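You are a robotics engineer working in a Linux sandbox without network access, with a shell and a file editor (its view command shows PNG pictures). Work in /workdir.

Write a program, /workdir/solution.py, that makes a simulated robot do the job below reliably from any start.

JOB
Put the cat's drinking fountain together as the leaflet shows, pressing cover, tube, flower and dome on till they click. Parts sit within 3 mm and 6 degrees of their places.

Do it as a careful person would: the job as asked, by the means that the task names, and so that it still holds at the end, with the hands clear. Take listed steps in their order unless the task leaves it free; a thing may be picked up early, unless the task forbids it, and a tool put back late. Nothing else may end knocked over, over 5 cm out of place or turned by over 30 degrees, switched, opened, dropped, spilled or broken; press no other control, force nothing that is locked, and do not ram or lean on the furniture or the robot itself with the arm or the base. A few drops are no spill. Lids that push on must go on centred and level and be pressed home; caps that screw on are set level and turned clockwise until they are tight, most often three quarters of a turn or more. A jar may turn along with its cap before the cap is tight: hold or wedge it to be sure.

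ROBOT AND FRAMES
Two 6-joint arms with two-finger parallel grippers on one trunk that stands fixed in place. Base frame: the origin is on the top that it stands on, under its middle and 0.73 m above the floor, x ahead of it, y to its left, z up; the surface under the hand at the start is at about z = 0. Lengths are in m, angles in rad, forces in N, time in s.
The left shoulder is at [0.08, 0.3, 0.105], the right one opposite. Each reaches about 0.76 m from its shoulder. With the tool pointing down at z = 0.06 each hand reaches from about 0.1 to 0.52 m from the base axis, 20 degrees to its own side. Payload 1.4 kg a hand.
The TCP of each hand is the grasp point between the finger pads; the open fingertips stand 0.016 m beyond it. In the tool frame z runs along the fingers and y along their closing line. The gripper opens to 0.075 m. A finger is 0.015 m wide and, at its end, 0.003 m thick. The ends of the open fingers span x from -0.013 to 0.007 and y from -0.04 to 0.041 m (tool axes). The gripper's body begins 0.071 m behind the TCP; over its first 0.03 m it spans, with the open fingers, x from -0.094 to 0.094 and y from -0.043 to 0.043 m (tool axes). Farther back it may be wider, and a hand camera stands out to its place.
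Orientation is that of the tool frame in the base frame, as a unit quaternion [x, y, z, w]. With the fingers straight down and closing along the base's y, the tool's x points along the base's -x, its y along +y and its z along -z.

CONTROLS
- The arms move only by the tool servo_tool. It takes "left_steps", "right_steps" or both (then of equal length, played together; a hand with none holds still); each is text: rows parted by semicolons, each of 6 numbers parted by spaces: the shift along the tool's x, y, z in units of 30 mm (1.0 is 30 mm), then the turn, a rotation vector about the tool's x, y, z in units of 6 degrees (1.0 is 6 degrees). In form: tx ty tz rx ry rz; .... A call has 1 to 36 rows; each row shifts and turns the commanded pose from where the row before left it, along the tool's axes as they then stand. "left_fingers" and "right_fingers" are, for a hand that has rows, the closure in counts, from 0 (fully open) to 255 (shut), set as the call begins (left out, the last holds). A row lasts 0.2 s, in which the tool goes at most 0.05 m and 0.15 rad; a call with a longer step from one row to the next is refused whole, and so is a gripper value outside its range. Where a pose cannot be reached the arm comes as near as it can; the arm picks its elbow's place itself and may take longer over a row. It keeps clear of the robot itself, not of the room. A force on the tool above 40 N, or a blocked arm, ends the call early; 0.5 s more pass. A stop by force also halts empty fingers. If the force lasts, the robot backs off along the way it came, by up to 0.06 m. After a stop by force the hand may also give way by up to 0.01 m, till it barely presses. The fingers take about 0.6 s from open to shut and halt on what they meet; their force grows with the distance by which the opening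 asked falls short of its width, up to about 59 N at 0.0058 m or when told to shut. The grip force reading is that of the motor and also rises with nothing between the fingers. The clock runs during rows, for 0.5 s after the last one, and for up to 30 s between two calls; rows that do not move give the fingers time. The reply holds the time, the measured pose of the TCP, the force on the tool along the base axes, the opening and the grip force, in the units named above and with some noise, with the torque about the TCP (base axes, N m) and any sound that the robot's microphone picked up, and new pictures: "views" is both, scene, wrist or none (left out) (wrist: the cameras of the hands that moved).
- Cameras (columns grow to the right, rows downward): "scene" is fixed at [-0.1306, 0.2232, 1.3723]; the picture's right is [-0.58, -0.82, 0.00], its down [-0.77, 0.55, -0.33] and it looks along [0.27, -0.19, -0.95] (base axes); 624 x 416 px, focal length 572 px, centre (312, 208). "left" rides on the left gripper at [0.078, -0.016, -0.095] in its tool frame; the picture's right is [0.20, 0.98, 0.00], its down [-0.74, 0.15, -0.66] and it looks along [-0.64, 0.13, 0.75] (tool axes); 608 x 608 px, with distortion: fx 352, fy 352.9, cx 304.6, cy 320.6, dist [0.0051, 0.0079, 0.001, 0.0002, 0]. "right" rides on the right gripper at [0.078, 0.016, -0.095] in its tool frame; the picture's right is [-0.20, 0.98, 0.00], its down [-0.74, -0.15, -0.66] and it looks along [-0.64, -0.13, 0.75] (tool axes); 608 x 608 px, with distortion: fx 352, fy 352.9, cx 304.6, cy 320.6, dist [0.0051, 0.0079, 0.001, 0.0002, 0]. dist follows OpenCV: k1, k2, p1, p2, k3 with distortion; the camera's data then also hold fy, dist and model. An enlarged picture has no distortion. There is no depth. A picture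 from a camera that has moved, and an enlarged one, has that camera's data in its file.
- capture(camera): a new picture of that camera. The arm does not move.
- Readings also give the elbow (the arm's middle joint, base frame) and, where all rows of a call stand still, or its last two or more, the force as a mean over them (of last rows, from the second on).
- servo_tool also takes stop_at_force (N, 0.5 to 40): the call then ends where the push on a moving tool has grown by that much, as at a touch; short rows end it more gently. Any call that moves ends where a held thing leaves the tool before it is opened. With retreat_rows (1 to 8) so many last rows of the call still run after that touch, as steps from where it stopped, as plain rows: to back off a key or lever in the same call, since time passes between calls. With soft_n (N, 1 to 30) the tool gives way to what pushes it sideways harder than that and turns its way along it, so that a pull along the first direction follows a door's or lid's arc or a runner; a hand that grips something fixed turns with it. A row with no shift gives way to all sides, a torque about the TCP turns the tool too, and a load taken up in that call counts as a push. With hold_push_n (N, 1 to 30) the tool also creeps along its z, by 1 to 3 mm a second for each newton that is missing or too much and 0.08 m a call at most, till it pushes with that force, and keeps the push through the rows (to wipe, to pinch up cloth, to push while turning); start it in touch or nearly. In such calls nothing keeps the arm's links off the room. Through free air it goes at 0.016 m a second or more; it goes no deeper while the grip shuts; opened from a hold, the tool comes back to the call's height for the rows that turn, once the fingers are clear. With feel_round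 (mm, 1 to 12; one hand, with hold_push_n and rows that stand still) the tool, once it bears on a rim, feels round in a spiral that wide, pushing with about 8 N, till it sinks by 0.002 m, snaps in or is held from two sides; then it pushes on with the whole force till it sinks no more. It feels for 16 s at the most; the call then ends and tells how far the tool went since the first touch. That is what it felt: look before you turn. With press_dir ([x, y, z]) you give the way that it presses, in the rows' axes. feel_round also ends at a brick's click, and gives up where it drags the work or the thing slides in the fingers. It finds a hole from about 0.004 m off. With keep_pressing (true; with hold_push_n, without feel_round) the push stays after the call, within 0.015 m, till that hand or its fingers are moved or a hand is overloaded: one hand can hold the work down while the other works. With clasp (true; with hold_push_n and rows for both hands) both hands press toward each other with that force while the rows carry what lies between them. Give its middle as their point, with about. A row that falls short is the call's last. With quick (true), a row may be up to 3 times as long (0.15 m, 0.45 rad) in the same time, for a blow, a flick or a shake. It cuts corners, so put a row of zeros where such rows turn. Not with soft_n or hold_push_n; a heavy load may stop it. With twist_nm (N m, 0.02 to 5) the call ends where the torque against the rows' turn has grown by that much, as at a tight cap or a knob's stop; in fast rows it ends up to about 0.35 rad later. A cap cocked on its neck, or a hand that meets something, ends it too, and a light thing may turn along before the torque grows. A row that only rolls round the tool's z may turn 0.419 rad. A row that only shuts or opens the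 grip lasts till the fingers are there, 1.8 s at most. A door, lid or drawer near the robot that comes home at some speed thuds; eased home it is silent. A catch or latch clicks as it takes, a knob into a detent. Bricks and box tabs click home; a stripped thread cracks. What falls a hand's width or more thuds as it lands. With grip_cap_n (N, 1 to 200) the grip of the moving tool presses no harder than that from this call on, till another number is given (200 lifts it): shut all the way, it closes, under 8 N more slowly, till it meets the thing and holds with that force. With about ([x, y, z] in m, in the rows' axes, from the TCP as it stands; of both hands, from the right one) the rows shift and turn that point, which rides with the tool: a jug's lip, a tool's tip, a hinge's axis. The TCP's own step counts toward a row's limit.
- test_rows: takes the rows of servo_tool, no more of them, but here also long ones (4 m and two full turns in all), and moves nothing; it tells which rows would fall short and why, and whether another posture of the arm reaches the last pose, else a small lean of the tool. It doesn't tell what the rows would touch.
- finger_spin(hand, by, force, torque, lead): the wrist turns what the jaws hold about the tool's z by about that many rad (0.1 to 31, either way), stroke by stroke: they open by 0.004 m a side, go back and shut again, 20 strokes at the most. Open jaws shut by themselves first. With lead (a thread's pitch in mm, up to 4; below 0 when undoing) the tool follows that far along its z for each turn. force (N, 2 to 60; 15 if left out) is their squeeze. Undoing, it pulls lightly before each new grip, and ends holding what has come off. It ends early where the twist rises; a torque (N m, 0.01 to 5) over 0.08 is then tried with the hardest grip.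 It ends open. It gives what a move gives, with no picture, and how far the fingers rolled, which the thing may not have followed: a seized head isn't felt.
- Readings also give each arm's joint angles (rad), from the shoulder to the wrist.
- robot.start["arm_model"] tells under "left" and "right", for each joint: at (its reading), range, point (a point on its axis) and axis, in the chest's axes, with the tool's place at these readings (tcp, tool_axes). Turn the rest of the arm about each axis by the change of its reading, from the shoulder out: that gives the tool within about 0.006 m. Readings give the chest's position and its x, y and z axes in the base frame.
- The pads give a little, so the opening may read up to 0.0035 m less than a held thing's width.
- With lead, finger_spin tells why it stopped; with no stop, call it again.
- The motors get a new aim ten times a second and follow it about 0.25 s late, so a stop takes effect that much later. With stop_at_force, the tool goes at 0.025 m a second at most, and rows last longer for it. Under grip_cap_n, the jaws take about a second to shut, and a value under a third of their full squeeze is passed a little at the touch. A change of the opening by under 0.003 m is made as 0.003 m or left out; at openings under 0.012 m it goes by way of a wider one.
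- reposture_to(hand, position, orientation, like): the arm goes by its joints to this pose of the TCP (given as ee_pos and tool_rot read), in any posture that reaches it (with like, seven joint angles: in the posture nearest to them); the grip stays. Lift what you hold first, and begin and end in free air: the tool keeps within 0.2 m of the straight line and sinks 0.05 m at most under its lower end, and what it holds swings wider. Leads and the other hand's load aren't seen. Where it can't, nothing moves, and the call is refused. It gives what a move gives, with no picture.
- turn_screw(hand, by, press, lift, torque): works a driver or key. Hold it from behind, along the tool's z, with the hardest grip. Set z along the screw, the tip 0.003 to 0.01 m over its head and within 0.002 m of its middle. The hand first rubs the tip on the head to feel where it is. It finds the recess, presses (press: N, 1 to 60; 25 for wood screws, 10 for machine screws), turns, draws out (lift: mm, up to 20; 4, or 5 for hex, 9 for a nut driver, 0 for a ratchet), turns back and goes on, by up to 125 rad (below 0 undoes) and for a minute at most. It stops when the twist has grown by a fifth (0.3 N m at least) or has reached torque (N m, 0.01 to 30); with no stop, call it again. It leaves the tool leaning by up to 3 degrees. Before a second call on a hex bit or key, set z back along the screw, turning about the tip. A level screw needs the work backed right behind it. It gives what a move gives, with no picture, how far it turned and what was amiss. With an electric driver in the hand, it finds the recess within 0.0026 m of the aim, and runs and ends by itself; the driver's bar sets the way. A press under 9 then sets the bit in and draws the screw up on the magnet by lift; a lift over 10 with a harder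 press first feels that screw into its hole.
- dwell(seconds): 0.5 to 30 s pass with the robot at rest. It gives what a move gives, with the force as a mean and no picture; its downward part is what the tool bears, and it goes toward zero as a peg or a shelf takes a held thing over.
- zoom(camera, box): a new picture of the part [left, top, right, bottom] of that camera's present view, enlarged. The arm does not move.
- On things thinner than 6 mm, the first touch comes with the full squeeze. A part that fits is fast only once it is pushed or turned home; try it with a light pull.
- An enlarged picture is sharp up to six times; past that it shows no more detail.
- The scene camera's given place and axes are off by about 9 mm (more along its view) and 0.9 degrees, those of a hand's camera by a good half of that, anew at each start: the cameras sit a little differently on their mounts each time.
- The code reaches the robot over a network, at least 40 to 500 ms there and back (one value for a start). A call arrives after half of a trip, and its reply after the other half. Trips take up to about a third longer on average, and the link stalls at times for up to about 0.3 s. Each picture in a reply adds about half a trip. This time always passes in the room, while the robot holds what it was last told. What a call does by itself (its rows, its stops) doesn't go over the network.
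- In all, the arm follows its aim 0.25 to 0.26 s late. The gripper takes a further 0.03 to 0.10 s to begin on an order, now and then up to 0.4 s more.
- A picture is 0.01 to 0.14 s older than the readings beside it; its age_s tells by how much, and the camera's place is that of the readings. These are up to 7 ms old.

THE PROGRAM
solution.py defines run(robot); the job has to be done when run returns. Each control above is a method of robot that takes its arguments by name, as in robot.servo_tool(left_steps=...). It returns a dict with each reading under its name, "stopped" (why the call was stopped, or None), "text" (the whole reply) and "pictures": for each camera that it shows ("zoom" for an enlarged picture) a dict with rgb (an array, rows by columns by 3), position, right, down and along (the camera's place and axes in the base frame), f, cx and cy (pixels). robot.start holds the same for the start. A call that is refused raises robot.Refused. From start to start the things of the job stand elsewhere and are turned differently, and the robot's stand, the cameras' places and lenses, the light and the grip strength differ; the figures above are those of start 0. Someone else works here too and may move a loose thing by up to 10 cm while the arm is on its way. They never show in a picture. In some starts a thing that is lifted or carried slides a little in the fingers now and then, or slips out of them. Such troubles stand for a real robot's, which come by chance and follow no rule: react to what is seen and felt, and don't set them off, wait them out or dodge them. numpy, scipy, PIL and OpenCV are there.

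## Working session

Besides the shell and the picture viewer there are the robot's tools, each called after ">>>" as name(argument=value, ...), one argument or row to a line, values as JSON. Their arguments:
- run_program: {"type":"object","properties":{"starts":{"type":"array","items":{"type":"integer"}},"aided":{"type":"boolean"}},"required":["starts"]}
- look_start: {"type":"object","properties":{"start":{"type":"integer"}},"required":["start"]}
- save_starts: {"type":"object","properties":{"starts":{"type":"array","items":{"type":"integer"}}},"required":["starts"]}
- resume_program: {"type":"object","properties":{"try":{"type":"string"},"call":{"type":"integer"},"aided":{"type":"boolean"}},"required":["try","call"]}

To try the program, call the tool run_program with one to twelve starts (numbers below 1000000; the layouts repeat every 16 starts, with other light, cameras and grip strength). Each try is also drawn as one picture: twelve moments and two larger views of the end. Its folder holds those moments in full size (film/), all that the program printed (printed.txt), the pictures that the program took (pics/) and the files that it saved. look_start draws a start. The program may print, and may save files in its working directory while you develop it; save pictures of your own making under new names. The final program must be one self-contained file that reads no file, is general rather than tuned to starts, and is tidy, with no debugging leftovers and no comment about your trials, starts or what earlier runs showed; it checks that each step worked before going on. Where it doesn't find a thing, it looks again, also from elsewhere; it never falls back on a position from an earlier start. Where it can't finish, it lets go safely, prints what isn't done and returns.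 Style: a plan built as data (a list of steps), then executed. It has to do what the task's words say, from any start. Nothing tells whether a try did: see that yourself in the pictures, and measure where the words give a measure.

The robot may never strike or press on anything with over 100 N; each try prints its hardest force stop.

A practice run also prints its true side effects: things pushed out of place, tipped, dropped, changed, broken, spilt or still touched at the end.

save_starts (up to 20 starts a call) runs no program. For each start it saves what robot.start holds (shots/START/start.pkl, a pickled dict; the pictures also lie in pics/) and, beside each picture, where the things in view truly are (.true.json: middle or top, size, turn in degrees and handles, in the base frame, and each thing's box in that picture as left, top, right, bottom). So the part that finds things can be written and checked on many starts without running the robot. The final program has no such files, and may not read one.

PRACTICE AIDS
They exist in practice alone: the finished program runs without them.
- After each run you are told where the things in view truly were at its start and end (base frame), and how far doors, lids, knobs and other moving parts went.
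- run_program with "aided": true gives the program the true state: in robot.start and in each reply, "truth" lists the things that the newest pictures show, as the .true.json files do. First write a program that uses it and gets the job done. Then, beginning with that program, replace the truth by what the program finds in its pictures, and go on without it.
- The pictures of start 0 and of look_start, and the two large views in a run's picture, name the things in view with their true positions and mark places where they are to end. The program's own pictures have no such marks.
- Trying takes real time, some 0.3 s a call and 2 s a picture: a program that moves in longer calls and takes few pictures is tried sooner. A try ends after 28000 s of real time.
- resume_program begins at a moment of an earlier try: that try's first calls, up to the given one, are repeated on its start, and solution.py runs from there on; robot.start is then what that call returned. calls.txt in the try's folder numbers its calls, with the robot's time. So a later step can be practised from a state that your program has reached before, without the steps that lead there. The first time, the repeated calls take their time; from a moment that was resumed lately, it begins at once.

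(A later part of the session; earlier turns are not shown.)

```bash
cd /workdir && cat src/60_handle.py src/15_parts.py src/40_find.py
```

```text
# ---------------------------------------------------------------- picking up and handing over

BACK = frame(-0.04 * Z)                 # from a grasp to where the hand waits before it
PITCH_CHANGES = (0, 3, -3, 6, -6, 10, -10, 15, -15, 22, -22, *range(30, 340, 15))


@dataclass(frozen=True)
class Hold:
    """A way to take a thing: across a width (mm) at a height on its axis (mm), best with the tool
    tipped by the pitch (degrees) from straight down that axis."""
    width: float
    height: float
    pitch: float
    squeeze: float = 25         # N; 0 for a soft thing
    spins: tuple = tuple(range(0, 360, 15))
    offset: float = 0

    def opening(self, spare):
        return min((self.width + spare) * MM, FULL_GAP)


@lru_cache(None)
def grips(kind, hold, top_known):
    """The poses in the tool's axes in which a thing can be so held, and the drawback of each."""
    shape, found, drawbacks = SHAPES[kind], [], []
    place, blocks = np.array([hold.offset, 0, hold.height]) * MM, hand_blocks(round(hold.width + 1))
    for change in PITCH_CHANGES:
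        tipped = turn((180 - hold.pitch - change) * DEG * Y)
        for shallow in 0, 2:
            poses = [frame(PAD + shallow * MM * Z) @ inverse(frame(place, turn(spin * DEG * Z) @ tipped)) @ flip
                     for flip in shape.flips[:1 if top_known else 2] for spin in hold.spins]
            if distances(blocks, carry(poses[0], shape.skin), 0).min() > -0.5 * MM:
                found += poses
                drawbacks += [min(abs(change), 360 - change, 20) / 25 + 0.3 * shallow] * len(poses)
    return np.array(found), np.array(drawbacks)


def footing(arm):
    """The pose, in the tool's axes, of the spot on which the load would be stood. If the load
    is held very steeply it is let go a little tipped, so that the hand stays off the board."""
    axis, origin = arm.grip[:3, 2], arm.grip[:3, 3]
    righting = turn(unit(np.cross(axis, -Z)) * max(angle(axis, -Z) - 33 * DEG, 0))
    depth = np.min((carry(arm.grip, arm.held.shape.corners) - origin) @ righting @ axis)
    return frame(origin + depth * righting @ axis, righting @ arm.grip[:3, :3])


@dataclass
class Grasp:
    arm: Arm
    hold: Hold
    grip: np.ndarray
    opening: float
    posture: np.ndarray         # in which the arm waits before the thing
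    merit: float


def ease(linkage, postures):
    """How far postures are from the joints' limits, from 0 (at one) to 1 (well away)."""
    room = np.minimum(postures - linkage.limits[:, 0], linkage.limits[:, 1] - postures)
    return np.clip(room / 0.25, 0, 1).min(-1)


def within_reach(arm, tools, *shifts):
    """For tool poses and each shift of them: the postures, and the least ease (0 if out of reach)."""
    if not len(tools):
        return np.zeros((0, 6)), np.zeros(0)
    postures, reached = arm.true.solve(tools)
    least = ease(arm.true, postures) * reached
    for shift in shifts:
        kept = np.flatnonzero(least)
        moved = tools[kept].copy()
        moved[:, :3, 3] += (np.zeros((len(tools), 3)) + shift)[kept]
        if len(kept):
            others, reached = arm.true.solve(moved, postures[kept])
            least[kept] = np.minimum(least[kept], ease(arm.true, others) * reached)
    return postures, least


class Handler(Scout):
    """Takes things into the fingers, passes them on and stands them down."""

    def holder(self):
        return next((arm for arm in self.arms if arm.held), None)

    def grasps(self, thing, pose, hold):
        """The ways in which either arm can take a thing at that pose, the best first."""
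        options, drawbacks = grips(thing.kind, hold, thing.top_known)
        tools = pose @ np.linalg.inv(options)
        kept = tools[:, 2, 2] < -0.55
        tools, options, drawbacks, found = tools[kept], options[kept], drawbacks[kept], []
        for arm in self.arms:
            ahead = tools[:, :3, 3] - (tools @ BACK)[:, :3, 3]
            hovers, eases = within_reach(arm, tools @ BACK, ahead, ahead + 0.025 * Z)
            merits = eases - drawbacks - 0.3 * (1 + tools[:, 2, 2]) - arm.bad_luck(hovers)
            space = Space(self.room, arm, [thing], alone=True)
            for k in [k for k in np.argsort(-merits) if eases[k]][:250]:
                for spare in 16, 8:
                    clear = space.for_hand(tools[k], hold.opening(spare)).min()
                    if clear > 0.7 * MM:
                        merit = merits[k] + min(clear / (6 * MM), 1) + spare / 32
                        found.append(Grasp(arm, hold, options[k], hold.opening(spare), hovers[k], merit))
                    if clear > 5 * MM or clear < -8 * MM:
                        break
        return sorted(found, key=lambda grasp: -grasp.merit)

    def take(self, thing, grasp):
        """Closes the fingers on a thing, after a last look at it from close by."""
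        arm, shape, giver = grasp.arm, thing.shape, grasp.arm.other
        handed = giver.held is thing
        pose = giver.tool @ giver.grip if handed else thing.pose
        arm.failures.append(grasp.posture)
        arm.set_fingers(grasp.opening)
        tool = pose @ inverse(grasp.grip)
        self.travel(arm, grasp.posture, [tool @ frame(0.002 * Z), shifted(tool, 0.025 * Z * (not handed))])
        arm.settle(tool @ BACK, 3 * MM)
        view = arm.look(surround(shape, pose, 8 * MM))
        view.blockers = [body for body in view.blockers if body[0] is not shape]
        doubt = doubt_of(2.2 * MM, min(3 * DEG, 1 * MM / shape.radius), spin_doubt(shape) / 4,
                         pose[:3, :3], Z * shape.height / 2)
        fit = locate([view], shape, pose, doubt, self.room.solids(thing))
        NOTE("take", thing, fit, [view], between(pose, fit.pose))
        if fit.support < 0.4:
            raise Mishap(f"the {thing.kind} is no longer where it was")
        tool = fit.pose @ inverse(grasp.grip)
        arm.settle(tool @ frame(-0.016 * Z))
        arm.reach(tool)
        NOTE("reached", between(arm.tool, tool))
        if np.linalg.norm(between(arm.tool, tool)[:3]) < 4.5 * MM:
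            arm.close_on(grasp.hold)
        NOTE("gap", arm.gap)
        if abs(arm.gap / MM - grasp.hold.width + 0.5) > 2.6:
            arm.set_fingers(grasp.opening)
            arm.glide(tool @ BACK)
            raise Mishap(f"the fingers did not close on the {thing.kind}")
        arm.failures.pop()
        arm.take_hold(thing, grasp.hold, grasp.grip)
        if handed:
            giver.held = None
            giver.set_fingers(giver.hold.opening(14))
            with suppress(NoWay):
                giver.glide(giver.tool @ BACK)
        else:
            arm.rise(0.022)
        arm.measure_grip()

    def meetings(self, giver, hold, suits):
        """Postures in which the giver can offer its load, each with the other hand's grasp."""
        taker, thing, random = giver.other, giver.held, np.random.default_rng(0)
        blocks = {block for spare in (0, 6, 12) for block in hand_blocks(round(hold.opening(spare) / MM))}
        skin = np.vstack([hand_skin(round(giver.hold.opening(spare) / MM)) for spare in (0, 14)])
        options, drawbacks = grips(thing.kind, hold, thing.top_known)
        clear = np.array([distances(blocks, carry(grip @ inverse(giver.grip), skin), 5 * MM).min()
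                          if suits(taker, grip) else 0 for grip in options])
        options, drawbacks = options[clear > 3 * MM], (drawbacks - clear / (5 * MM))[clear > 3 * MM]
        if not len(options):
            return
        postures = random.uniform(*(giver.told.limits.T + [[0.15], [-0.15]]), (300000, 6))
        poses = giver.true.pose(postures) @ giver.grip
        kept = np.flatnonzero(np.all(np.abs(poses[:, :3, 3] - [0.27, 0, 0.21]) < [0.08, 0.1, 0.06], 1))
        offers, picks = random.choice(kept, 12000), random.integers(len(options), size=12000)
        tools = poses[offers] @ np.linalg.inv(options)[picks]
        kept = tools[:, :3, 2] @ unit(np.array([0.5, -taker.side, -0.8])) > 0.5
        postures, picks, tools = postures[offers[kept]], picks[kept], tools[kept]
        hovers, eases = within_reach(taker, tools @ BACK, (tools - tools @ BACK)[:, :3, 3])
        merits = (eases + ease(giver.true, postures) - drawbacks[picks] - taker.bad_luck(hovers)
                  - 0.5 * (tools[:, 2, 2] + giver.true.pose(postures)[:, 2, 2]))
        spaces = [Space(self.room, arm, alone=True) for arm in (giver, taker)]
        for k in [k for k in np.argsort(-merits) if eases[k]][:150]:
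            apart = np.linalg.norm(giver.bones(postures[k])[:, None] - taker.bones(hovers[k]), axis=2).min()
            clear = min(*spaces[0].for_posture(postures[k]), *spaces[1].for_posture(hovers[k]))
            if apart > 2 * ARM_RADIUS + 0.05 and clear > 0.02:
                yield postures[k], Grasp(taker, hold, options[picks[k]], hold.opening(12), hovers[k], merits[k])

    def hand_over(self, giver, hold, suits):
        """Passes the load to the other hand, in a grip that suits; tells whether there was a way."""
        for posture, grasp in islice(self.meetings(giver, hold, suits), 0, 40, 4):
            NOTE("meeting", posture.round(2).tolist(), grasp.posture.round(2).tolist(), grasp.merit)
            with suppress(NoWay):
                self.park(grasp.arm)
                self.travel(giver, posture)
                giver.measure_grip()
                self.take(giver.held, grasp)
                return True
        return False

    def free_spots(self, arm):
        """Poses in which the arm can stand its load upright on the board, the handiest first."""
        shape, space = arm.held.shape, Space(self.room, arm, alone=True)
        places = np.mgrid[0.18:0.48:0.02, -0.34:0.35:0.02, BOARD_TOP:1].reshape(3, -1).T
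        places = places[np.argsort(np.linalg.norm(places - [0.3, 0.17 * arm.side, 0], axis=1))]
        places = places[space.tree.query(places + Z * 0.01)[0] > min(shape.radius, 0.04) + 0.015]
        for place in places[:120]:
            poses = np.array([frame(place, turn(spin * DEG * Z)) for spin in range(0, 360, 20)])
            tools = poses @ inverse(footing(arm))
            postures, eases = within_reach(arm, frame(0.03 * Z) @ tools, -0.03 * Z)
            for k in np.argsort(0.2 * np.abs(postures[:, 5]) - eases)[:9]:
                corners = carry(poses[k], shape.corners)
                if (eases[k] > 0.3 and np.all(self.room.floor(corners) > 0)
                        and space.tree.query(corners)[0].min() > 0.015
                        and space.for_hand(tools[k], arm.hold.opening(10)).min() > 0.7 * MM
                        and space.for_posture(postures[k]).min() > 0.012):
                    yield poses[k], postures[k]
                    if shape.fold in (0, 6):
                        break

    def stand_down(self, arm, pose, posture):
        """Stands the load on a free spot."""
        self.travel(arm, posture, [pose @ inverse(footing(arm))])
        arm.measure_grip()
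        tool = pose @ inverse(footing(arm))
        arm.settle(shifted(tool, 0.015 * Z), 2 * MM)
        arm.reach(shifted(tool, -0.5 * MM * Z))
        self.release(arm, pose)

    def release(self, arm, pose):
        """Lets go of the load, which stands at that pose, and lifts the hand clear."""
        arm.let_go().pose = pose
        arm.set_fingers(arm.hold.opening(8))
        arm.rise(0.02)

    def put_away(self, arm):
        """Stands the load down wherever it can."""
        for spot in islice(self.free_spots(arm), 12):
            with suppress(NoWay):
                return self.stand_down(arm, *spot)
        raise Mishap(f"there is no place for the {arm.held.kind}")

def spun(polygon, count, first=0.0):
    """Copies of a flat polygon, turned evenly about the origin."""
    return [np.array(polygon) @ turn(Z * (first + 2 * np.pi * k / count))[:2, :2].T
            for k in range(count)]


def bar(start, end, width):
    return [(start, -width / 2), (end, -width / 2), (end, width / 2), (start, width / 2)]


def arc(radius, least_x, count):
    return polar(radius, np.linspace(-1, 1, count) * np.arccos(least_x / radius))


PETAL = [(11, -4.9), (22, -10.45), (31, -9.4), (37, -4), (37, 4), (31, 9.4), (22, 10.45), (11, 4.9)]
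FILTER_OFFSET = 37.0        # from the fountain's axis to the middle of a filter
HALF_RING = np.vstack([arc(70.5, 3.7, 25), arc(21.8, 3.7, 13)[::-1]]) - [FILTER_OFFSET, 0]

BOARD_TOP = 9 * MM

SHAPES = {
    "board": Shape(slabs=[(bar(-165, 165, 740), 0, 9)], fold=2),
    "holder": Shape([(5.3, 0), (13, 0), (13, 8), (6.3, 8), (5.3, 7)], faint=(0, 4)),
    "peg": Shape([(0, 0), (4.3, 0), (4.3, 12.5), (3.5, 14), (0, 14)], faint=(2,)),
    "basin": Shape([(0, 0), (89, 0), (90, 2), (90, 76), (85.8, 76), (85, 61.7), (78.7, 61.7),
                    (78, 13), (74.5, 9), (26.2, 8.5), (26.2, 14.5), (22.2, 14.5), (22.2, 8.5), (0, 8.5)],
                   faint=(2, 7, 8)),
    "pump": Shape([(0, 0), (21, 1.4), (21, 26), (12.5, 26), (12.5, 29), (10.2, 29), (10.2, 26),
                   (7.1, 26), (5.55, 24.5), (5.55, 11), (0, 11)], faint=(7, 9)),
    "impeller": Shape([(0, 0), (4.3, 0), (5.15, 0.6), (5.15, 14.1), (9, 14.1), (9, 15.65),
                       (3, 15.65), (3, 24.25), (0, 24.25)], faint=(3, 6),
                      slabs=[(vane, 15.65, 23.6) for vane in spun(bar(3, 8.95, 1.25), 6)], fold=6),
    "cover": Shape([(0, 0), (16.5, 0), (16.5, 13), (15.5, 14), (5, 14), (5, 22.5), (4, 24),
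                    (2.9, 24), (0, 24)], faint=(5,)),
    "foam ring": Shape([(23, 0), (29, 0), (29, 19), (21.6, 19), (21.6, 1.4)], faint=(0,)),
    "tube": Shape([(5.5, 0), (8, 0), (8, 58), (5.5, 58)], either_end=True),
    "dish": Shape([(9.4, 0), (74, 0), (74, 12), (83.5, 12), (83.5, 14), (73, 14), (72, 3.5),
                   (19, 3.5), (19, 25), (9.4, 25)],
                  slabs=[(wall, 3.5, 12) for wall in spun(bar(19, 72, 3), 2, 90 * DEG)], fold=2),
    "filter": Shape(slabs=[(HALF_RING, 0, 8.6), (bar(6.1, 9.9, 24), 8.6, 20)], fold=1),
    "plate": Shape([(9.25, 7), (82, 7), (82, 0), (84, 0), (84, 7), (90, 7), (90, 10), (17, 10),
                    (17, 24), (9.25, 24)]),
    "flower": Shape([(8.3, 0), (12, 0), (12, 26), (4.95, 26), (4.95, 8), (8.3, 8)], faint=(4, 5),
                    slabs=[(petal, 8.5, 10.5) for petal in spun(PETAL, 6)], fold=6),
    "dome": Shape([(0, 0), (16, 0), (16, 8.2), (14.5, 12), (12.2, 14.5), (7.8, 16.5), (4.4, 17.6),
                   (0, 18)], faint=(3, 4, 5, 6)),
}


# ---------------------------------------------------------------- finding things

class TopView:
    """The pictures merged into one map of logarithmic colour at a given height."""
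    CELL = 2 * MM
    LOW, HIGH = np.array([-0.06, -0.5]), np.array([0.64, 0.5])

    def __init__(self, views, level):
        self.level = level
        xs, ys = (np.arange(low, high, self.CELL) for low, high in zip(self.LOW, self.HIGH))
        points = np.stack(np.meshgrid(xs, ys, [level], indexing="ij"), -1).reshape(-1, 3)
        total, weight = np.zeros((len(points), 3)), np.zeros(len(points))
        self.best = np.zeros(len(points), int)
        best_weight = np.zeros(len(points))
        for index, view in enumerate(views):
            pixels = view.project(points)
            near = np.flatnonzero(view.contains(pixels))
            rays = view.eye - points[near]
            quality = (rays[:, 2] / np.sum(rays ** 2, 1) ** 1.25) ** 5 * sample(view.free, pixels[near])
            near, quality = near[quality > 0], quality[quality > 0]
            colour = np.log(sample(cv2.blur(view.rgb, (2, 2)), pixels[near]) + 6.0)
            shared = weight[near] > 0.05 * quality
            if shared.sum() > 200:
                known = total[near[shared]] / weight[near[shared], None]
                good = np.minimum(quality, weight[near])[shared]
                colour += np.median((known - colour[shared])[good > np.median(good)], 0)
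            total[near] += colour * quality[:, None]
            weight[near] += quality
            self.best[near[quality > best_weight[near]]] = index
            best_weight[near] = np.maximum(best_weight[near], quality)
        self.seen = (weight > 0).reshape(len(xs), len(ys))
        self.colour = (total / np.maximum(weight, 1e-30)[:, None]).reshape(len(xs), len(ys), 3)

    def oddness(self, radius):
        """How much each cell stands out, leaving aside shadows and lines along the table."""
        length, odd = int(2.5 * radius / self.CELL) * 2 + 1, []
        for size in (length, 1, 1), (1, length, 1):
            apart = self.colour - median_filter(self.colour, size)
            shade = np.minimum(apart.mean(2, keepdims=True), 0)
            odd.append(np.linalg.norm(apart - 0.6 * shade, axis=2))
        return np.minimum(np.minimum(*odd), 0.5)

    def candidates(self, kind, taken, count):
        """The most likely places of a thing, away from the cells marked as taken: for each
        its score and, for every way that the thing can lie, its best pose there."""
        def total(image, mask):
            return cv2.filter2D(image, -1, mask, borderType=cv2.BORDER_CONSTANT)

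        seen = self.seen * (1 - cv2.dilate(taken, np.ones((7, 7))))
        tint = LOOKS[kind].tint
        feature = (self.colour @ tint if tint else self.oddness(SHAPES[kind].radius)).astype(np.float32) * seen
        scores, (leans, poses, masks) = [], footprints(kind)
        for pair in masks:
            cover = [total(seen, mask) + 1e-3 for mask in pair]
            means = [total(feature, mask) / share for mask, share in zip(pair, cover)]
            spread = sum(total(feature ** 2, mask) / share - mean ** 2
                         for mask, share, mean in zip(pair, cover, means))
            score = (means[0] - means[1]) / (np.sqrt(np.maximum(spread, 0) + 0.03) if tint else 0.12)
            scores.append(score * np.minimum(1, cover[0] ** 2 * 1.4) * np.minimum(1, cover[1] * 1.6))
        scores = np.array(scores)
        score = scores.max(0)
        peaks = np.argwhere((score == cv2.dilate(score, np.ones((9, 9)))) & (score > 0.25))
        found = []
        for i, j in peaks[np.argsort(-score[tuple(peaks.T)])[:count]]:
            place = [*(self.LOW + np.array([i, j]) * self.CELL), 0]
            best = [np.argmax(scores[:, i, j] + 99 * (leans == lean)) for lean in LOOKS[kind].leans]
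            found.append((score[i, j], [shifted(poses[k], place) for k in best]))
        return found

    def covered(self, clouds, large):
        """The cells of the map that lie under the clouds of points or off the table."""
        cells = np.zeros(self.seen.shape, np.float32)
        places = np.round((np.vstack(clouds)[:, :2] - self.LOW) / self.CELL).astype(int)
        cells[tuple(np.clip(places, 0, np.array(cells.shape) - 1).T)] = 1
        cells[:25], cells[:, :30], cells[:, -12:] = 1, 1, 1
        cells[-(20 if large else 65):] = 1
        return cv2.morphologyEx(cells, cv2.MORPH_CLOSE, np.ones((5, 5)))


@dataclass
class Looks:
    tint: tuple             # the mix of logarithmic red, green and blue in which it stands out
    leans: tuple = (0,)     # the angles from upright at which it can rest, the likeliest first


BRIGHT, DARK = (0, 0, 1), (0, -1, 0)
LOOKS = {
    "board": Looks((-1, 0, 1)),
    "basin": Looks((-2.5, 5, -2.5)),
    "plate": Looks(BRIGHT),
    "dish": Looks(BRIGHT),
    "filter": Looks((0, -1.5, 0)),
    "foam ring": Looks((-0.6, -0.6, 1.2), (0, 90)),
    "pump": Looks(DARK, (0, 90, 180)),
    "dome": Looks((0, 1, -1), (0, 180)),
    "flower": Looks((), (0, 180)),
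    "tube": Looks(BRIGHT, (90, 0)),
    "cover": Looks((), (0, 90, 180)),
    "impeller": Looks((), (0, 180, 80)),
}


@lru_cache(None)
def footprints(kind):
    """For each way that a thing can lie: its lean, its pose, and masks of its inside and of
    its surroundings."""
    shape, leans, poses, masks = SHAPES[kind], [], [], []
    for lean in LOOKS[kind].leans:
        fold = shape.fold if lean in (0, 180) else 1
        spins = np.arange(0, 360 / fold, 15) if fold and kind not in ("board", "dish") else [0]
        for spin in spins:
            pose = frame(rotation=turn(spin * DEG * Z) @ turn(lean * DEG * Y) @ turn(30 * DEG * Z * (0 < lean < 180)))
            skin = carry(pose, shape.skin)
            pose[:3, 3] = -(skin.min(0) + skin.max(0)) / 2 * [1, 1, 0] - skin.min(0) * Z
            cells = np.round(carry(pose, shape.skin)[:, :2] / TopView.CELL).astype(int)
            half = np.abs(cells).max(0) + 8
            mask = np.zeros(2 * half + 1, np.uint8)
            mask[tuple((cells + half).T)] = 1
            mask = cv2.morphologyEx(mask, cv2.MORPH_CLOSE, np.ones((3, 3)))
            apart = cv2.distanceTransform(1 - mask, cv2.DIST_L2, 3)
            inner, outer = cv2.erode(mask, np.ones((2, 2))), (apart > 1.5) & (apart < 6)
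            leans.append(lean)
            poses.append(pose)
            masks.append([(part / part.sum()).astype(np.float32) for part in (inner, outer)])
    return np.array(leans), poses, masks


def best_views(views, shape, pose, count, others=()):
    """The views that show most of a thing, and from close by."""
    points = carry(pose, shape.corners[::3])
    merits = [np.mean(~view.hidden(points, others)) ** 3 * view.f / np.linalg.norm(view.eye - pose[:3, 3])
              for view in views]
    return [views[k] for k in np.argsort(merits)[::-1][:count] if merits[k] > 0.25 * max(merits) > 0]


def spin_doubt(shape):
    return 0.0 if shape.fold == 0 else 8 * DEG


def fix_spin(view, shape, pose, others=()):
    """The pose turned about its own axis so that its edges suit the picture best."""
    if shape.fold < 2:
        return pose
    poses = [pose @ frame(rotation=turn(spin * DEG * Z)) for spin in np.arange(0, 360 / shape.fold, 4)]
    edges = [view.visible_edges(shape, option, others) for option in poses]
    return poses[int(np.argmax([np.sum(np.exp(-edge_terms(view, *seen, option)[1] ** 2 / 8))
                                if len(seen[0]) else 0 for seen, option in zip(edges, poses)]))]


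def calibrate(arms, sightings):
    """Fits the errors of both arms to what they saw of things that stand level.

    sightings: for each thing its shape, the height that it stands at, and (view, fit) pairs."""
    spreads = np.r_[np.array([0.5, 0.8, 1.4, 3.5, 1.7, 2, 0.3, 1.1]) * DEG,
                    [1.2 * MM] * 3, [1.2 * MM] * 3, [0.2 * DEG] * 3]
    views = list({view for _, _, pairs in sightings for view, _ in pairs})
    starts = [levelled(pairs[0][1].pose, level) for _, level, pairs in sightings]
    terms = []
    for index, (shape, _, pairs) in enumerate(sightings):
        for view, fit in pairs:
            doubt = fit.doubt + doubt_of(0.7 * MM, 0.2 * DEG, 0.2 * DEG if shape.fold else 10)
            terms.append((index, view, inverse(view.pose) @ fit.pose,
                          root(np.linalg.inv(doubt))))

    def unpack(values):
        errors = dict(zip(arms, values[:34].reshape(2, -1) * spreads))
        return ({arm: arm.told.bent(errors[arm]) for arm in arms},
                {arm: nudged(arm.finger_mount, errors[arm][11:]) for arm in arms})

    def misfit(values):
        linkages, mounts = unpack(values)
        cameras = {view: view.arm.corrected(view.posture, view.reading, linkages[view.arm])
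                   @ mounts[view.arm] @ view.mount for view in views}
        steps = values[34:].reshape(-1, 4) * [30 * MM, 30 * MM, 0.7 * MM, 10 * DEG]
        poses = [nudged(start, np.r_[step[:3], 0, 0, step[3]]) for start, step in zip(starts, steps)]
        return np.concatenate([values] + [weight @ between(cameras[view] @ seen, poses[index])
                                          for index, view, seen, weight in terms])

    result = least_squares(misfit, np.zeros(34 + 4 * len(sightings)), loss="soft_l1", f_scale=2,
                           max_nfev=12)
    for arm, linkage, mount in zip(arms, *(part.values() for part in unpack(result.x))):
        arm.true, arm.mount_error = linkage, mount
```

```bash
cd /workdir && cat src/10_shape.py src/25_fit.py src/50_space.py
```

```text
# ---------------------------------------------------------------- shapes of things

def along(line, spacing):
    """Evenly spaced points of a chain of straight pieces, each followed by its tangent."""
    pieces = np.diff(line, axis=0)
    ends = np.r_[0, np.cumsum(np.linalg.norm(pieces, axis=1))]
    count = max(2, int(ends[-1] / spacing))
    at = (np.arange(count) + 0.5) / count * ends[-1]
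    piece = np.searchsorted(ends, at) - 1
    tangents = unit(pieces)[piece]
    return np.c_[line[piece] + tangents * (at - ends[piece])[:, None], tangents]


def around(radius, z, spacing):
    """Evenly spaced points of a level circle, each followed by its tangent."""
    a = np.linspace(0, 2 * np.pi, max(24, int(2 * np.pi * radius / spacing)), endpoint=False)
    return np.c_[polar(radius, a), 0 * a + z, polar(1, a + np.pi / 2), 0 * a]


class Raster:
    """A filled polygon (mm), a little shrunk, for quick inside tests."""
    CELL = 0.2

    def __init__(self, polygon):
        self.low = polygon.min(0) - 1
        size = ((polygon.max(0) + 1 - self.low) / self.CELL).astype(int) + 1
        cells = np.zeros(size[::-1], np.uint8)
        cv2.fillPoly(cells, [np.round((polygon - self.low) / self.CELL).astype(np.int32)], 1)
        self.cells = cv2.erode(cells, np.ones((5, 5), np.uint8)).astype(bool)

    def holds(self, a, b):
        column = np.clip((a - self.low[0]) / self.CELL + 0.5, 0, self.cells.shape[1] - 1)
        row = np.clip((b - self.low[1]) / self.CELL + 0.5, 0, self.cells.shape[0] - 1)
        return self.cells[row.astype(int), column.astype(int)]


class Shape:
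    """A rigid thing, given in mm, with its origin under its middle and z up.

    profile: closed outline (radius, z) of the turned body; faint: the indices of its corners
    that show only in outline; slabs: upright prisms (polygon, bottom, top); marks: further
    lines; fold: how often the shape repeats in a full turn (0: it is round).
    """

    def __init__(self, profile=(), faint=(), slabs=(), marks=(), fold=0, either_end=False):
        self.fold = fold
        self.profile = np.array(profile, float).reshape(-1, 2)
        self.rings = [p for i, p in enumerate(self.profile) if p[0] > 0 and i not in faint]
        self.body = None
        if len(self.profile):
            self.body = Raster(np.where(self.profile == 0, [-1, 0], self.profile))
        self.slabs = [(Raster(np.array(p, float)), low, top) for p, low, top in slabs]
        self.lines = [np.array(mark, float) for mark in marks]
        for polygon, low, top in slabs:
            loop = np.vstack([polygon, polygon[:1]])
            self.lines += [np.c_[loop, np.full(len(loop), z)] for z in (low, top)]
            sides = unit(np.diff(loop, axis=0))
            sharp = np.sum(sides * np.roll(sides, 1, 0), 1) < 0.5
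            self.lines += [np.array([[*p, low], [*p, top]]) for p in loop[:-1][sharp]]
        corners = [around(r, z, 100)[:, :3] for r, z in self.profile] + self.lines
        self.corners = np.vstack(corners) * MM
        self.radius = np.linalg.norm(self.corners[:, :2], axis=1).max()
        self.height = self.corners[:, 2].max()
        self.flips = [np.eye(4)] + [frame(self.height * Z, turn(np.pi * X))] * either_end
        self.spacing = np.clip(self.radius / MM / 22, 0.7, 6)
        self.fixed_edges = np.vstack([along(line, self.spacing) for line in self.lines]
                                     + [around(r, z, self.spacing) for r, z in self.rings])
        self.skin = self._skin(min(3.0, 2 * self.spacing)) * MM
        outward = unit(np.roll(self.profile, -1, 0) - self.profile)[:, ::-1] * [1, -1]
        self.shoulders = [(around(*self.profile[i], self.spacing), outward[[i - 1, i]])
                          for i in faint if np.linalg.det(outward[[i - 1, i]]) > 0]

    def _skin(self, spacing):
        """Points all over its surface."""
        points = [self.fixed_edges[:, :3]]
        if self.body:
            outline = along(np.vstack([self.profile, self.profile[:1]]), spacing)
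            points += [around(r, z, spacing)[:, :3] for r, z in outline[:, :2]]
        for raster, low, top in self.slabs:
            cells = np.argwhere(raster.cells[::15, ::15])[:, ::-1] * 15 * raster.CELL + raster.low
            points += [np.c_[cells, np.full(len(cells), z)] for z in (low, top)]
        return np.vstack(points)

    def edges(self, eye):
        """Points and tangents of all edges and of the outlines as seen from eye."""
        eye = eye / MM
        edges = [self.fixed_edges]
        for ring, normals in self.shoulders:
            rays = eye - ring[:, :3]
            facing = np.c_[np.sum(rays[:, :2] * unit(ring[:, :2]), 1), rays[:, 2]] @ normals.T
            edges.append(ring[facing.prod(1) < 0])
        for (r0, z0), (r1, z1) in zip(self.profile, np.roll(self.profile, -1, 0)):
            if z1 - z0 < 1.4 or r0 == 0:
                continue
            cosine = (r0 + (r1 - r0) / (z1 - z0) * (eye[2] - z0)) / (np.hypot(*eye[:2]) + 1e-9)
            if abs(cosine) < 1:
                for a in np.arctan2(eye[1], eye[0]) + np.arccos(cosine) * np.array([-1, 1]):
                    side = np.array([[*polar(r0, a), z0], [*polar(r1, a), z1]])
                    edges.append(along(side, self.spacing))
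        edges = np.vstack(edges)
        return edges[:, :3] * MM, edges[:, 3:]

    def holds(self, points):
        x, y, z = np.moveaxis(points / MM, -1, 0)
        inside = self.body.holds(np.hypot(x, y), z) if self.body else np.zeros(x.shape, bool)
        for raster, low, top in self.slabs:
            level = (z > low + 0.2) & (z < top - 0.2)
            inside[level] |= raster.holds(x[level], y[level])
        return inside

    def hides(self, points, eye):
        """Which of the points lie behind this shape as seen from eye (all in its own frame)."""
        rays = eye - points
        with np.errstate(divide="ignore", invalid="ignore"):
            a = (self.corners.min(0) - points) / rays
            b = (self.corners.max(0) - points) / rays
        first = np.clip(np.nanmax(np.minimum(a, b), 1), 0, 1)
        last = np.clip(np.nanmin(np.maximum(a, b), 1), 0, 1)
        near = last > first
        shares = first[near, None] + (last - first)[near, None] * np.linspace(0, 1, 64)
        hidden = np.zeros(len(points), bool)
        hidden[near] = self.holds(points[near, None] + shares[..., None] * rays[near, None]).any(1)
        return hidden


class Oval(Shape):
    """A soft round shape as it is when fingers press it along its y to a share of its width."""

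    def __init__(self, shape, share):
        vars(self).update(vars(shape))
        self.stretch = np.array([1.25 - share / 4, share, 1])

    def edges(self, eye):
        points, tangents = super().edges(eye / self.stretch)
        return points * self.stretch, unit(tangents * self.stretch)

    def hides(self, points, eye):
        return super().hides(points / self.stretch, eye / self.stretch)


class Block:
    """A convex body, given by its corners in mm."""

    def __init__(self, corners):
        self.hull = ConvexHull(np.array(corners) * MM)
        self.faces = np.unique(self.hull.equations.round(6), axis=0)

    def distance(self, points):
        return (points @ self.faces[:, :3].T + self.faces[:, 3]).max(-1)

    def skin(self, spacing):
        """Points all over its surface."""
        points = []
        for corners in self.hull.points[self.hull.simplices]:
            n = int(np.ptp(corners, axis=0).max() / spacing) + 1
            shares = np.array([(i, j, n - i - j) for i in range(n + 1) for j in range(n + 1 - i)])
            points.append(shares @ corners / n)
        points = np.vstack([self.hull.points, *points])
        return points[np.unique(np.round(points / spacing), axis=0, return_index=True)[1]]

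    def hides(self, points, eye):
        outside = points @ self.faces[:, :3].T + self.faces[:, 3]
        change = (eye - points) @ self.faces[:, :3].T
        shares = -outside / np.where(np.abs(change) < 1e-12, 1e-12, change)
        first = np.where(change < 0, shares, 0).max(1, initial=0)
        return first < np.where(change >= 0, shares, 1).min(1, initial=1)


def box(xs, ys, zs):
    return Block([(x, y, z) for x in xs for y in ys for z in zs])


def post(radius, bottom, top):
    ring = np.c_[polar(radius, np.arange(12) * 30 * DEG), np.zeros(12)]
    return Block(np.vstack([ring + bottom, ring + top]))


def surround(shape, pose, margin):
    """Points that mark out a thing with some room round it."""
    sides = margin * np.vstack([np.eye(3), -np.eye(3)])
    return (carry(pose, shape.corners)[:, None] + sides).reshape(-1, 3)


@dataclass
class Fit:
    pose: np.ndarray
    support: float          # the share of the expected edges that the pictures show
    count: int              # how many edge points were expected in view
    doubt: np.ndarray       # covariance of the pose


def doubt_of(shift, tilt, spin=0.0, axes=np.eye(3), pivot=(0, 0, 0)):
    """The covariance of a pose: it may shift along the room's axes, and tilt and spin about
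    its own, round a point of its own."""
    spreads = np.r_[np.broadcast_to(shift, 3), np.broadcast_to(tilt, 2), spin] + 2e-5
    effect = np.eye(6)
    effect[:3, 3:], effect[3:, 3:] = np.cross(axes @ pivot, axes.T).T, axes
    return effect @ np.diag(spreads ** 2) @ effect.T


def doubt_along(axes, shifts, turns, lever=(0, 0, 0)):
    """The covariance of a pose that may shift along the given axes, and turn about them round
    a point at the end of the lever."""
    effect = np.kron(np.eye(2), axes)
    effect[:3, 3:] = np.cross(lever, axes.T).T
    return effect @ np.diag(np.r_[shifts, turns] ** 2) @ effect.T


def root(matrix):
    """The symmetric square root of a covariance or of its inverse."""
    values, vectors = np.linalg.eigh(matrix)
    return vectors * np.sqrt(np.maximum(values, 0)) @ vectors.T


def grain(view, pose):
    """How many pixels a model's edge may be off: one, or more where the picture is very fine."""
    return max(1.0, 0.13 * MM * view.f / np.linalg.norm(pose[:3, 3] - view.eye))


def edge_terms(view, points, tangents, pose):
    """Offsets and distances of model edges from the picture's, in grains; their slopes by the
    pose; and how much each point counts, which is less where its edge is seen end on."""
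    placed, tangents = carry(pose, points), tangents @ pose[:3, :3].T
    offsets, distance, slope = (term / grain(view, pose) for term in view.match(placed, tangents))
    counts = 1 - np.sum(tangents * unit(placed - view.eye), 1) ** 2
    return offsets, distance, np.c_[slope, np.cross(placed - pose[:3, 3], slope)], counts


def refine(views, shape, pose, prior, doubt, others=(), reach=5.0):
    """Pulls the model's edges onto the nearest edges of the pictures."""
    belief = np.linalg.inv(doubt)
    for k, width in enumerate(np.r_[np.geomspace(reach, 1.5, 7), 1.5, 1.5]):
        if k % 4 == 0:
            edges = [view.visible_edges(shape, pose, others) for view in views]
            if sum(len(points) for points, _ in edges) < 12:
                return Fit(pose, 0.0, 0, doubt)
        terms = [edge_terms(view, *seen, pose) for view, seen in zip(views, edges) if len(seen[0])]
        offsets, distance, slope, counts = map(np.concatenate, zip(*terms))
        weights = counts * np.maximum(1 - (distance / width) ** 2, 0) ** 2
        weights *= min(1, 60 / (weights.sum() + 1)) / (0.3 * width) ** 2
        knowledge = belief + slope.T @ (slope * weights[:, None])
        pull = slope.T @ (weights * offsets) + belief @ between(pose, prior)
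        pose = nudged(pose, np.linalg.solve(knowledge, pull))
    support = np.sum(counts * np.exp(-0.5 * distance ** 2)) / (counts.sum() + 5)
    return Fit(pose, float(support), counts.sum(), np.linalg.inv(knowledge))


def search(view, shape, prior, doubt, others=(), keep=4, draws=1200):
    """Likely poses within the doubt round the prior, found by a swarm of trial poses."""
    random = np.random.default_rng(0)
    points, tangents = view.visible_edges(shape, prior, others)
    if len(points) < 12:
        return []
    _, _, slope, counts = edge_terms(view, points, tangents, prior)
    chosen = np.argsort(random.exponential(size=len(counts)) / (counts + 1e-6))[:130]
    points, tangents, slope = points[chosen], tangents[chosen], slope[chosen]
    sensitivity, belief = slope.T @ slope / len(points), np.linalg.inv(doubt)
    normals = view.edge_normals(carry(prior, points), tangents @ prior[:3, :3].T)
    bins = np.round(np.arctan2(normals[:, 1], normals[:, 0]) / np.pi * View.BINS).astype(int) % View.BINS
    arms, pixel = points @ prior[:3, :3].T, grain(view, prior)
    steps = random.standard_normal((draws, 6)) @ root(doubt)
    widest = np.clip(np.sqrt(np.trace(sensitivity @ doubt)) / 3, 2.5, 14)
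    for width in np.geomspace(widest, 1.8, 5):
        turns = Rotation.from_rotvec(steps[:, 3:]).as_matrix()
        pixels = view.project(arms @ turns.transpose(0, 2, 1) + (prior[:3, 3] + steps[:, :3])[:, None])
        columns, rows = np.moveaxis(np.clip(pixels + 0.5, 0, view.size - 1).astype(int), -1, 0)
        scores = np.mean(np.exp(-0.5 * (view.gaps[bins, rows, columns] / (4 * width * pixel)) ** 2), 1)
        scores -= 0.004 * np.sum(steps @ belief * steps, 1)
        best = steps[np.argsort(-scores)[:draws // 12]]
        jitter = root(np.linalg.inv(sensitivity / (0.4 * width) ** 2 + 4 * belief))
        steps = np.repeat(best, 12, 0)
        steps = np.vstack([best, steps + random.standard_normal(steps.shape) @ jitter])
    found = []
    for step in best:
        if all((step - other) @ sensitivity @ (step - other) > 2.5 ** 2 for other in found):
            found.append(step)
    return [nudged(prior, step) for step in found[:keep]]


def locate(views, shape, prior, doubt, others=(), keep=4):
    """The best fit of a shape within the doubt round the prior; the first view leads."""
    starts = search(views[0], shape, prior, doubt, others, keep) or [prior]
    fits = [refine(views, shape, start, prior, doubt, others) for start in starts]
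    belief = np.linalg.inv(doubt)

    def merit(fit):
        step = between(prior, fit.pose)
        return fit.support - 0.004 * step @ belief @ step
    return max(fits, key=merit)


def fuse(prior, doubt, fits):
    """The pose that agrees best with several independent fits."""
    weights = [np.linalg.inv(fit.doubt) for fit in fits]
    knowledge = np.linalg.inv(doubt) + sum(weights)
    pull = sum((weight @ between(prior, fit.pose) for weight, fit in zip(weights, fits)), np.zeros(6))
    return nudged(prior, np.linalg.solve(knowledge, pull)), np.linalg.inv(knowledge)


# ---------------------------------------------------------------- keeping clear

def thinned(points, spacing):
    cells = np.round(points / spacing).astype(np.int64) @ [1, 1 << 16, 1 << 32]
    return points[np.unique(cells, return_index=True)[1]]


def inside(points, low, high):
    x, y, z = points.T
    return (x > low[0]) & (x < high[0]) & (y > low[1]) & (y < high[1]) & (z > low[2]) & (z < high[2])


def distances(blocks, points, limit):
    """How far each point is from the nearest of the blocks, told up to the limit."""
    found = np.full(len(points), float(limit))
    for block in blocks:
        near = inside(points, block.hull.min_bound - limit, block.hull.max_bound + limit)
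        found[near] = np.minimum(found[near], block.distance(points[near]))
    return found


class Space:
    """The free room for one arm. Its measures are the clearances from the floor and from each
    body, the other arm last, told up to ENOUGH."""
    ENOUGH = 0.022

    def __init__(self, room, arm, without=(), alone=False):
        self.room, self.arm = room, arm
        clouds = room.clouds(*without) + [room.fence()] + ([] if alone else [arm.other.cloud()])
        clouds = [thinned(cloud, 2.5 * MM) for cloud in clouds]
        self.points = np.asfortranarray(np.vstack(clouds))
        self.owners = np.repeat(1 + np.arange(len(clouds)), [len(cloud) for cloud in clouds])
        self.tree = cKDTree(self.points)
        self.other_tree = None if alone else cKDTree(clouds[-1])

    def tally(self, lowest, indices, gaps):
        least = np.full(self.owners[-1] + 1, self.ENOUGH)
        least[0] = np.min(lowest[:, 2] - self.room.floor(lowest), initial=self.ENOUGH)
        near = gaps < self.ENOUGH
        np.minimum.at(least, self.owners[indices[near]], gaps[near])
        return least

    def for_hand(self, tool, gap):
        blocks = hand_blocks(round(gap / MM))
        corners = carry(tool, np.vstack([block.hull.points for block in blocks]))
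        low, high = corners.min(0) - self.ENOUGH, corners.max(0) + self.ENOUGH
        near = np.flatnonzero(inside(self.points, low, high))
        local = carry(inverse(tool), self.points[near])
        return self.tally(corners, near, distances(blocks, local, self.ENOUGH))

    def for_points(self, points, radius=0.0):
        gaps, indices = self.tree.query(points, distance_upper_bound=self.ENOUGH + radius)
        return self.tally(points - radius * Z, indices, gaps - radius)

    def for_posture(self, posture):
        """For the hand, the rest of the arm and the load, one after the other."""
        arm, tool, bones = self.arm, self.arm.true.pose(posture), self.arm.bones(posture)
        gaps = [self.for_hand(tool, arm.gap), self.for_points(bones[9:], ARM_RADIUS)]
        if self.other_tree:
            gaps[1][-1] = min(self.ENOUGH, self.other_tree.query(bones)[0].min() - ARM_RADIUS)
        if arm.held:
            skin = arm.held.shape.skin
            gaps.append(self.for_points(carry(tool @ arm.grip, skin[::max(1, len(skin) // 700)])))
        return np.concatenate(gaps)

    def route(self, goal, onward, tries):
        """A chain of postures from where the arm is to the goal. The robot has to agree to it,
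        and to the onward postures."""
        ends, refused = np.array([self.arm.posture, goal]), []
        places = self.arm.true.pose(ends)[:, :3, 3]
        gaps = np.array([self.for_posture(end) for end in ends])
        slack = np.minimum(gaps - 1.5 * MM, gaps / 2)
        if gaps[1].min() < -0.5 * MM:
            raise NoWay(f"the {self.arm.name} arm has no room where it should go")

        @lru_cache(None)
        def margin(*posture):
            """How much of the wanted clearance there is; less is wanted near a cramped end."""
            apart = np.linalg.norm(places - self.arm.true.pose(np.array(posture))[:3, 3], axis=1)
            wanted = np.minimum(0.016, (slack + 0.12 * apart[:, None]).min(0))
            least = np.minimum(wanted, 0)
            return np.min((self.for_posture(np.array(posture)) - least) / (wanted - least + 1e-6))

        def free(posture, share):
            return (all(span(posture, place) > size for place, size in refused)
                    and margin(*posture) > share)

        for _ in range(tries):
            chains = (self.chain(ends, partial(free, share=share)) for share in (1, 0.6))
            chain = next((chain for chain in chains if chain is not None), None)
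            if chain is None:
                raise NoWay(f"the {self.arm.name} arm finds no free way")
            spacing = max(0.04, span(chain[:-1], chain[1:]).sum() / (33 - len(chain)))
            way = [posture for leg in zip(chain, chain[1:]) for posture in sweep(*leg, spacing)]
            obstacle = self.arm.obstacle([*way, *onward])
            if obstacle is None:
                return chain
            if obstacle >= len(way) - 1:
                break
            refused.append((way[obstacle], min(0.07, 0.8 * span(ends, way[obstacle]).min())))
        raise NoWay(f"the {self.arm.name} arm is not let through")

    def chain(self, ends, free):
        """The shortest chain of free postures between two ends, if there is one."""
        def passable(start, end):
            postures = sweep(start, end)
            return all(map(free, [*postures[-3::-5], *postures]))

        if passable(*ends):
            return ends
        nodes, checked = np.vstack([ends, self.raised(ends)]), set()
        costs = span(nodes[:, None], nodes) + 0.06
        for _ in range(900):
            lengths, before = dijkstra(costs, indices=1, return_predecessors=True)
            if np.isinf(lengths[0]):
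                break
            chain = [0]
            while chain[-1] != 1:
                chain.append(before[chain[-1]])
            for a, b in zip(chain, chain[1:]):
                if b != 1 and not free(nodes[b]):
                    costs[b], costs[:, b] = np.inf, np.inf
                    break
                if (a, b) not in checked and not passable(nodes[a], nodes[b]):
                    costs[a, b] = costs[b, a] = np.inf
                    costs[[a, b]] += 0.03       # steers the search away from here
                    costs[:, [a, b]] += 0.03
                    break
                checked.add((a, b))
            else:
                return nodes[chain]
        return None

    def raised(self, ends):
        """Postures above the two ends of a route and between them, with the tool tipped outward."""
        random, linkage = np.random.default_rng(0), self.arm.true
        shares = np.r_[np.zeros(90), np.ones(90), random.random(60)]
        seeds = ends[0] + shares[:, None] * (ends[1] - ends[0])
        goals = []
        for tool in linkage.pose(seeds):
            rise, spread = random.uniform(0.01, 0.16), random.choice([0.15, 0.3, 0.9])
            left = unit(np.cross(Z, tool[:3, 3] - linkage.points[0]))
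            up = Z if random.random() < 0.8 else -tool[:3, 2]
            shift = rise * (up + spread * random.standard_normal(3) * [1, 1, 0.3])
            goals.append(nudged(tool, np.r_[shift, -left * random.uniform(0, 4) * rise]))
        postures, reached = linkage.solve(goals, seeds)
        return postures[reached]
```

```bash
cd /workdir && cat src/20_view.py; cat dev/x7.py; echo ------; cat dev/x4.py; ls tries 2>/dev/null | tail -15; ls
```

```text
# ---------------------------------------------------------------- pictures and model fitting

class Camera:
    """A pinhole camera at a pose, with the bodies that stand in its way."""

    def __init__(self, picture):
        self.f = float(picture["f"])
        self.centre = np.array([picture["cx"], picture["cy"]]) - 0.5
        self.size = np.array(np.shape(picture["rgb"])[1::-1])
        self.pose, self.blockers = np.eye(4), []

    @property
    def eye(self):
        return self.pose[:3, 3]

    def project(self, points):
        local = (points - self.eye) @ self.pose[:3, :3]
        return self.centre + self.f * local[..., :2] / np.maximum(local[..., 2:], 0.01)

    def rays(self, pixels):
        flat = (np.asarray(pixels) - self.centre) / self.f
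        return np.concatenate([flat, np.ones_like(flat[..., :1])], -1) @ self.pose[:3, :3].T

    def contains(self, pixels, margin=4):
        return np.all((pixels > margin) & (pixels < self.size - 1 - margin), -1)

    def hidden(self, points, others=()):
        hidden = ~self.contains(self.project(points))
        for shape, pose in [*others, *self.blockers]:
            back = inverse(pose)
            hidden[~hidden] = shape.hides(carry(back, points[~hidden]), carry(back, self.eye))
        return hidden

    def visible_edges(self, shape, pose, others=()):
        """The edge points and tangents of a shape, in its own frame, that are in plain view."""
        points, tangents = shape.edges(carry(inverse(pose), self.eye))
        seen = ~self.hidden(carry(pose, points), [(shape, pose), *others])
        return points[seen], tangents[seen]

    def share_seen(self, shape, pose, others):
        """How much of what a shape turns toward the camera is not hidden by anything else."""
        points = shape.edges(carry(inverse(pose), self.eye))[0]
        points = points[::len(points) // 90 + 1]
        points = carry(pose, points[~shape.hides(points, carry(inverse(pose), self.eye))])
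        return np.mean(~self.hidden(points, [other for other in others if other[0] is not shape]))

    def edge_normals(self, points, tangents):
        along = self.project(points + tangents * 1e-4) - self.project(points)
        return unit(along[..., ::-1] * [-1, 1])


class View(Camera):
    """One picture, and the edges that it shows."""
    BINS = 8

    def __init__(self, picture):
        super().__init__(picture)
        self.rgb = np.asarray(picture["rgb"], np.uint8)
        if "dist" in picture:
            lens, ideal = np.eye(3), np.diag([self.f, self.f, 1.0])
            lens[0, 0], lens[1, 1] = self.f, picture.get("fy", self.f)
            lens[:2, 2] = ideal[:2, 2] = self.centre
            maps = cv2.initUndistortRectifyMap(lens, np.asarray(picture["dist"], float), None,
                                               ideal, tuple(map(int, self.size)), cv2.CV_32FC1)
            self.rgb = cv2.remap(self.rgb, *maps, cv2.INTER_CUBIC, borderMode=cv2.BORDER_REPLICATE)
        self._find_edges(0.8 if "dist" in picture else 1.2)

    def _find_edges(self, blur):
        image = cv2.GaussianBlur(self.rgb.astype(np.float32), (0, 0), blur)
        grey = image.mean(2)
        layers = np.dstack([grey, 0.5 * (image[..., 0] - image[..., 2])])
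        gx, gy = (cv2.Scharr(layers, cv2.CV_32F, *d, scale=1 / 32) for d in ((1, 0), (0, 1)))
        xx, yy, xy = (gx * gx).sum(2), (gy * gy).sum(2), (gx * gy).sum(2)
        strength = np.sqrt(xx + yy)
        heading = 0.5 * np.arctan2(2 * xy, xx - yy)
        relative = strength / np.sqrt(cv2.GaussianBlur(grey, (0, 0), 3) + 10)
        level = 100 * relative / (np.percentile(relative[grey < 250], 30) + 0.002)
        level = np.minimum(level, 30000)
        found = cv2.Canny((level * np.cos(heading)).astype(np.int16),
                          (level * np.sin(heading)).astype(np.int16), 330, 600, L2gradient=True)
        found[:3], found[-3:], found[:, :3], found[:, -3:] = 0, 0, 0, 0
        rows, columns = np.nonzero(found)
        self.headings = heading[rows, columns]
        normals = polar(1, self.headings)
        pixels = np.c_[columns, rows].astype(np.float32)
        before, low, middle, high, after = (sample(strength, pixels + k * normals)
                                            for k in (-2.7 * blur, -1, 0, 1, 2.7 * blur))
        peak = np.clip(0.5 * (high - low) / np.maximum(2 * middle - low - high, 1e-6), -0.7, 0.7)
        crisp = np.minimum(before, after) < 0.42 * middle
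        self.edge_points = (pixels + peak[:, None] * normals)[crisp]
        self.headings = self.headings[crisp]
        self.contrasts = relative[rows, columns][crisp]
        faintness = np.maximum(-np.log2(self.contrasts), 0) * blur
        self.edge_tree = cKDTree(np.c_[self.edge_points, polar(3, 2 * self.headings), faintness])

    @cached_property
    def gaps(self):
        """For each direction, every pixel's distance (in quarters) to the next edge that runs so."""
        gaps = np.empty((self.BINS, *self.size[::-1]), np.uint8)
        for k in range(self.BINS):
            alike = np.cos(2 * (self.headings - k * np.pi / self.BINS)) > np.cos(48 * DEG)
            alike &= self.contrasts > 0.25
            empty = np.ones(self.size[::-1], np.uint8)
            columns, rows = np.round(self.edge_points[alike]).astype(int).T
            empty[rows, columns] = 0
            gaps[k] = 4 * np.minimum(cv2.distanceTransform(empty, cv2.DIST_L2, 3), 63) + 0.5
        return gaps

    @cached_property
    def free(self):
        """For each pixel: 0 where the hand hides the room, rising to 1 well inside the rest."""
        columns, rows = (np.arange(0, size, 8) + 3.5 for size in self.size)
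        pixels = np.stack(np.meshgrid(columns, rows), -1).reshape(-1, 2)
        seen = ~self.hidden(self.eye + 0.3 * self.rays(pixels)).reshape(len(rows), len(columns))
        inside = cv2.distanceTransform(seen.astype(np.uint8), cv2.DIST_L2, 3)
        return cv2.resize(np.clip(inside / 4 - 0.3, 0, 1), tuple(map(int, self.size))) ** 3

    def match(self, points, tangents):
        """For edge points in the room: the offset (px) to the nearest like edge in the picture,
        the distance to it, and how the offset changes as the point moves."""
        pixels, normals = self.project(points), self.edge_normals(points, tangents)
        headings = np.arctan2(normals[:, 1], normals[:, 0])
        _, nearest = self.edge_tree.query(np.c_[pixels, polar(3, 2 * headings), 0 * headings])
        apart = self.edge_points[nearest] - pixels
        offsets = np.sum(apart * normals, 1)
        aside = np.abs(apart[:, 0] * normals[:, 1] - apart[:, 1] * normals[:, 0])
        distance = np.hypot(offsets, np.maximum(aside - 1.5, 0))
        distance = np.hypot(distance, np.maximum(1.8 - 6 * self.contrasts[nearest], 0))
        distance[np.cos(2 * (self.headings[nearest] - headings)) < 0.6] += 50
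        depth = (points - self.eye) @ self.pose[:3, 2]
        slope = np.c_[self.f * normals, -np.sum((pixels - self.centre) * normals, 1)]
        return offsets, distance, slope / depth[:, None] @ self.pose[:3, :3].T


def sample(image, pixels):
    """Interpolated values of an image at the given (column, row) places."""
    count = len(pixels)
    padded = np.resize(np.asarray(pixels, np.float32), (count // 1000 + 1, 1000, 2))
    values = cv2.remap(image, padded, None, cv2.INTER_LINEAR, borderMode=cv2.BORDER_REPLICATE)
    return values.reshape(-1, *image.shape[2:])[:count]

def cap(seconds):
    _send=Arm.send
    def send(self,*a,**k):
        if _time.time()-REC.t0>seconds: raise SystemExit
        return _send(self,*a,**k)
    Arm.send=send
def run(robot):
    global ATTEMPTS
    ATTEMPTS=4
    robot=Rec(robot); w=Builder(robot); T=lambda n: robot.truth[n,0]; cap(8400)
    _g=Builder.gauge
    def gauge(self,step):
        h=_g(self,step); up=T('riser tube')['tilt']<90
        print('GAUGE %.2f up %s'%(h,up),T('riser tube')['centre'],T('flower spout')['centre'],T('flower spout')['tilt'])
        return 1 if up else -1
    Builder.gauge=gauge
    out=[]
    try:
        w.survey(); NOTE('STEP survey',usage())
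        for t in w.room.things.values(): print('  ',t.kind,'missing' if t.pose is None else _true(t,t.pose))
        checkpoint(w,'survey')
        for step in PLAN:
            ok=w.build(step); NOTE('STEP',step.part,ok,usage()); tr(w.room[step.part].kind); checkpoint(w,step.part)
            if not ok:
                out.append(step.part)
                if step.part not in('impeller','foam ring','first filter','second filter','flower'): break
                w.finish()
        w.finish()
    except SystemExit: print('TIME UP'); out.append('TIME')
    except Exception: print(_tb.format_exc()); out.append('EXC')
    _bi.print('ENDED',step.part,out,usage())
------
def run(robot): full(robot)
all.txt
build.sh
dev
pics
runs
shots
solution.py
src
src_ctx7
src_ctx9
start0
```

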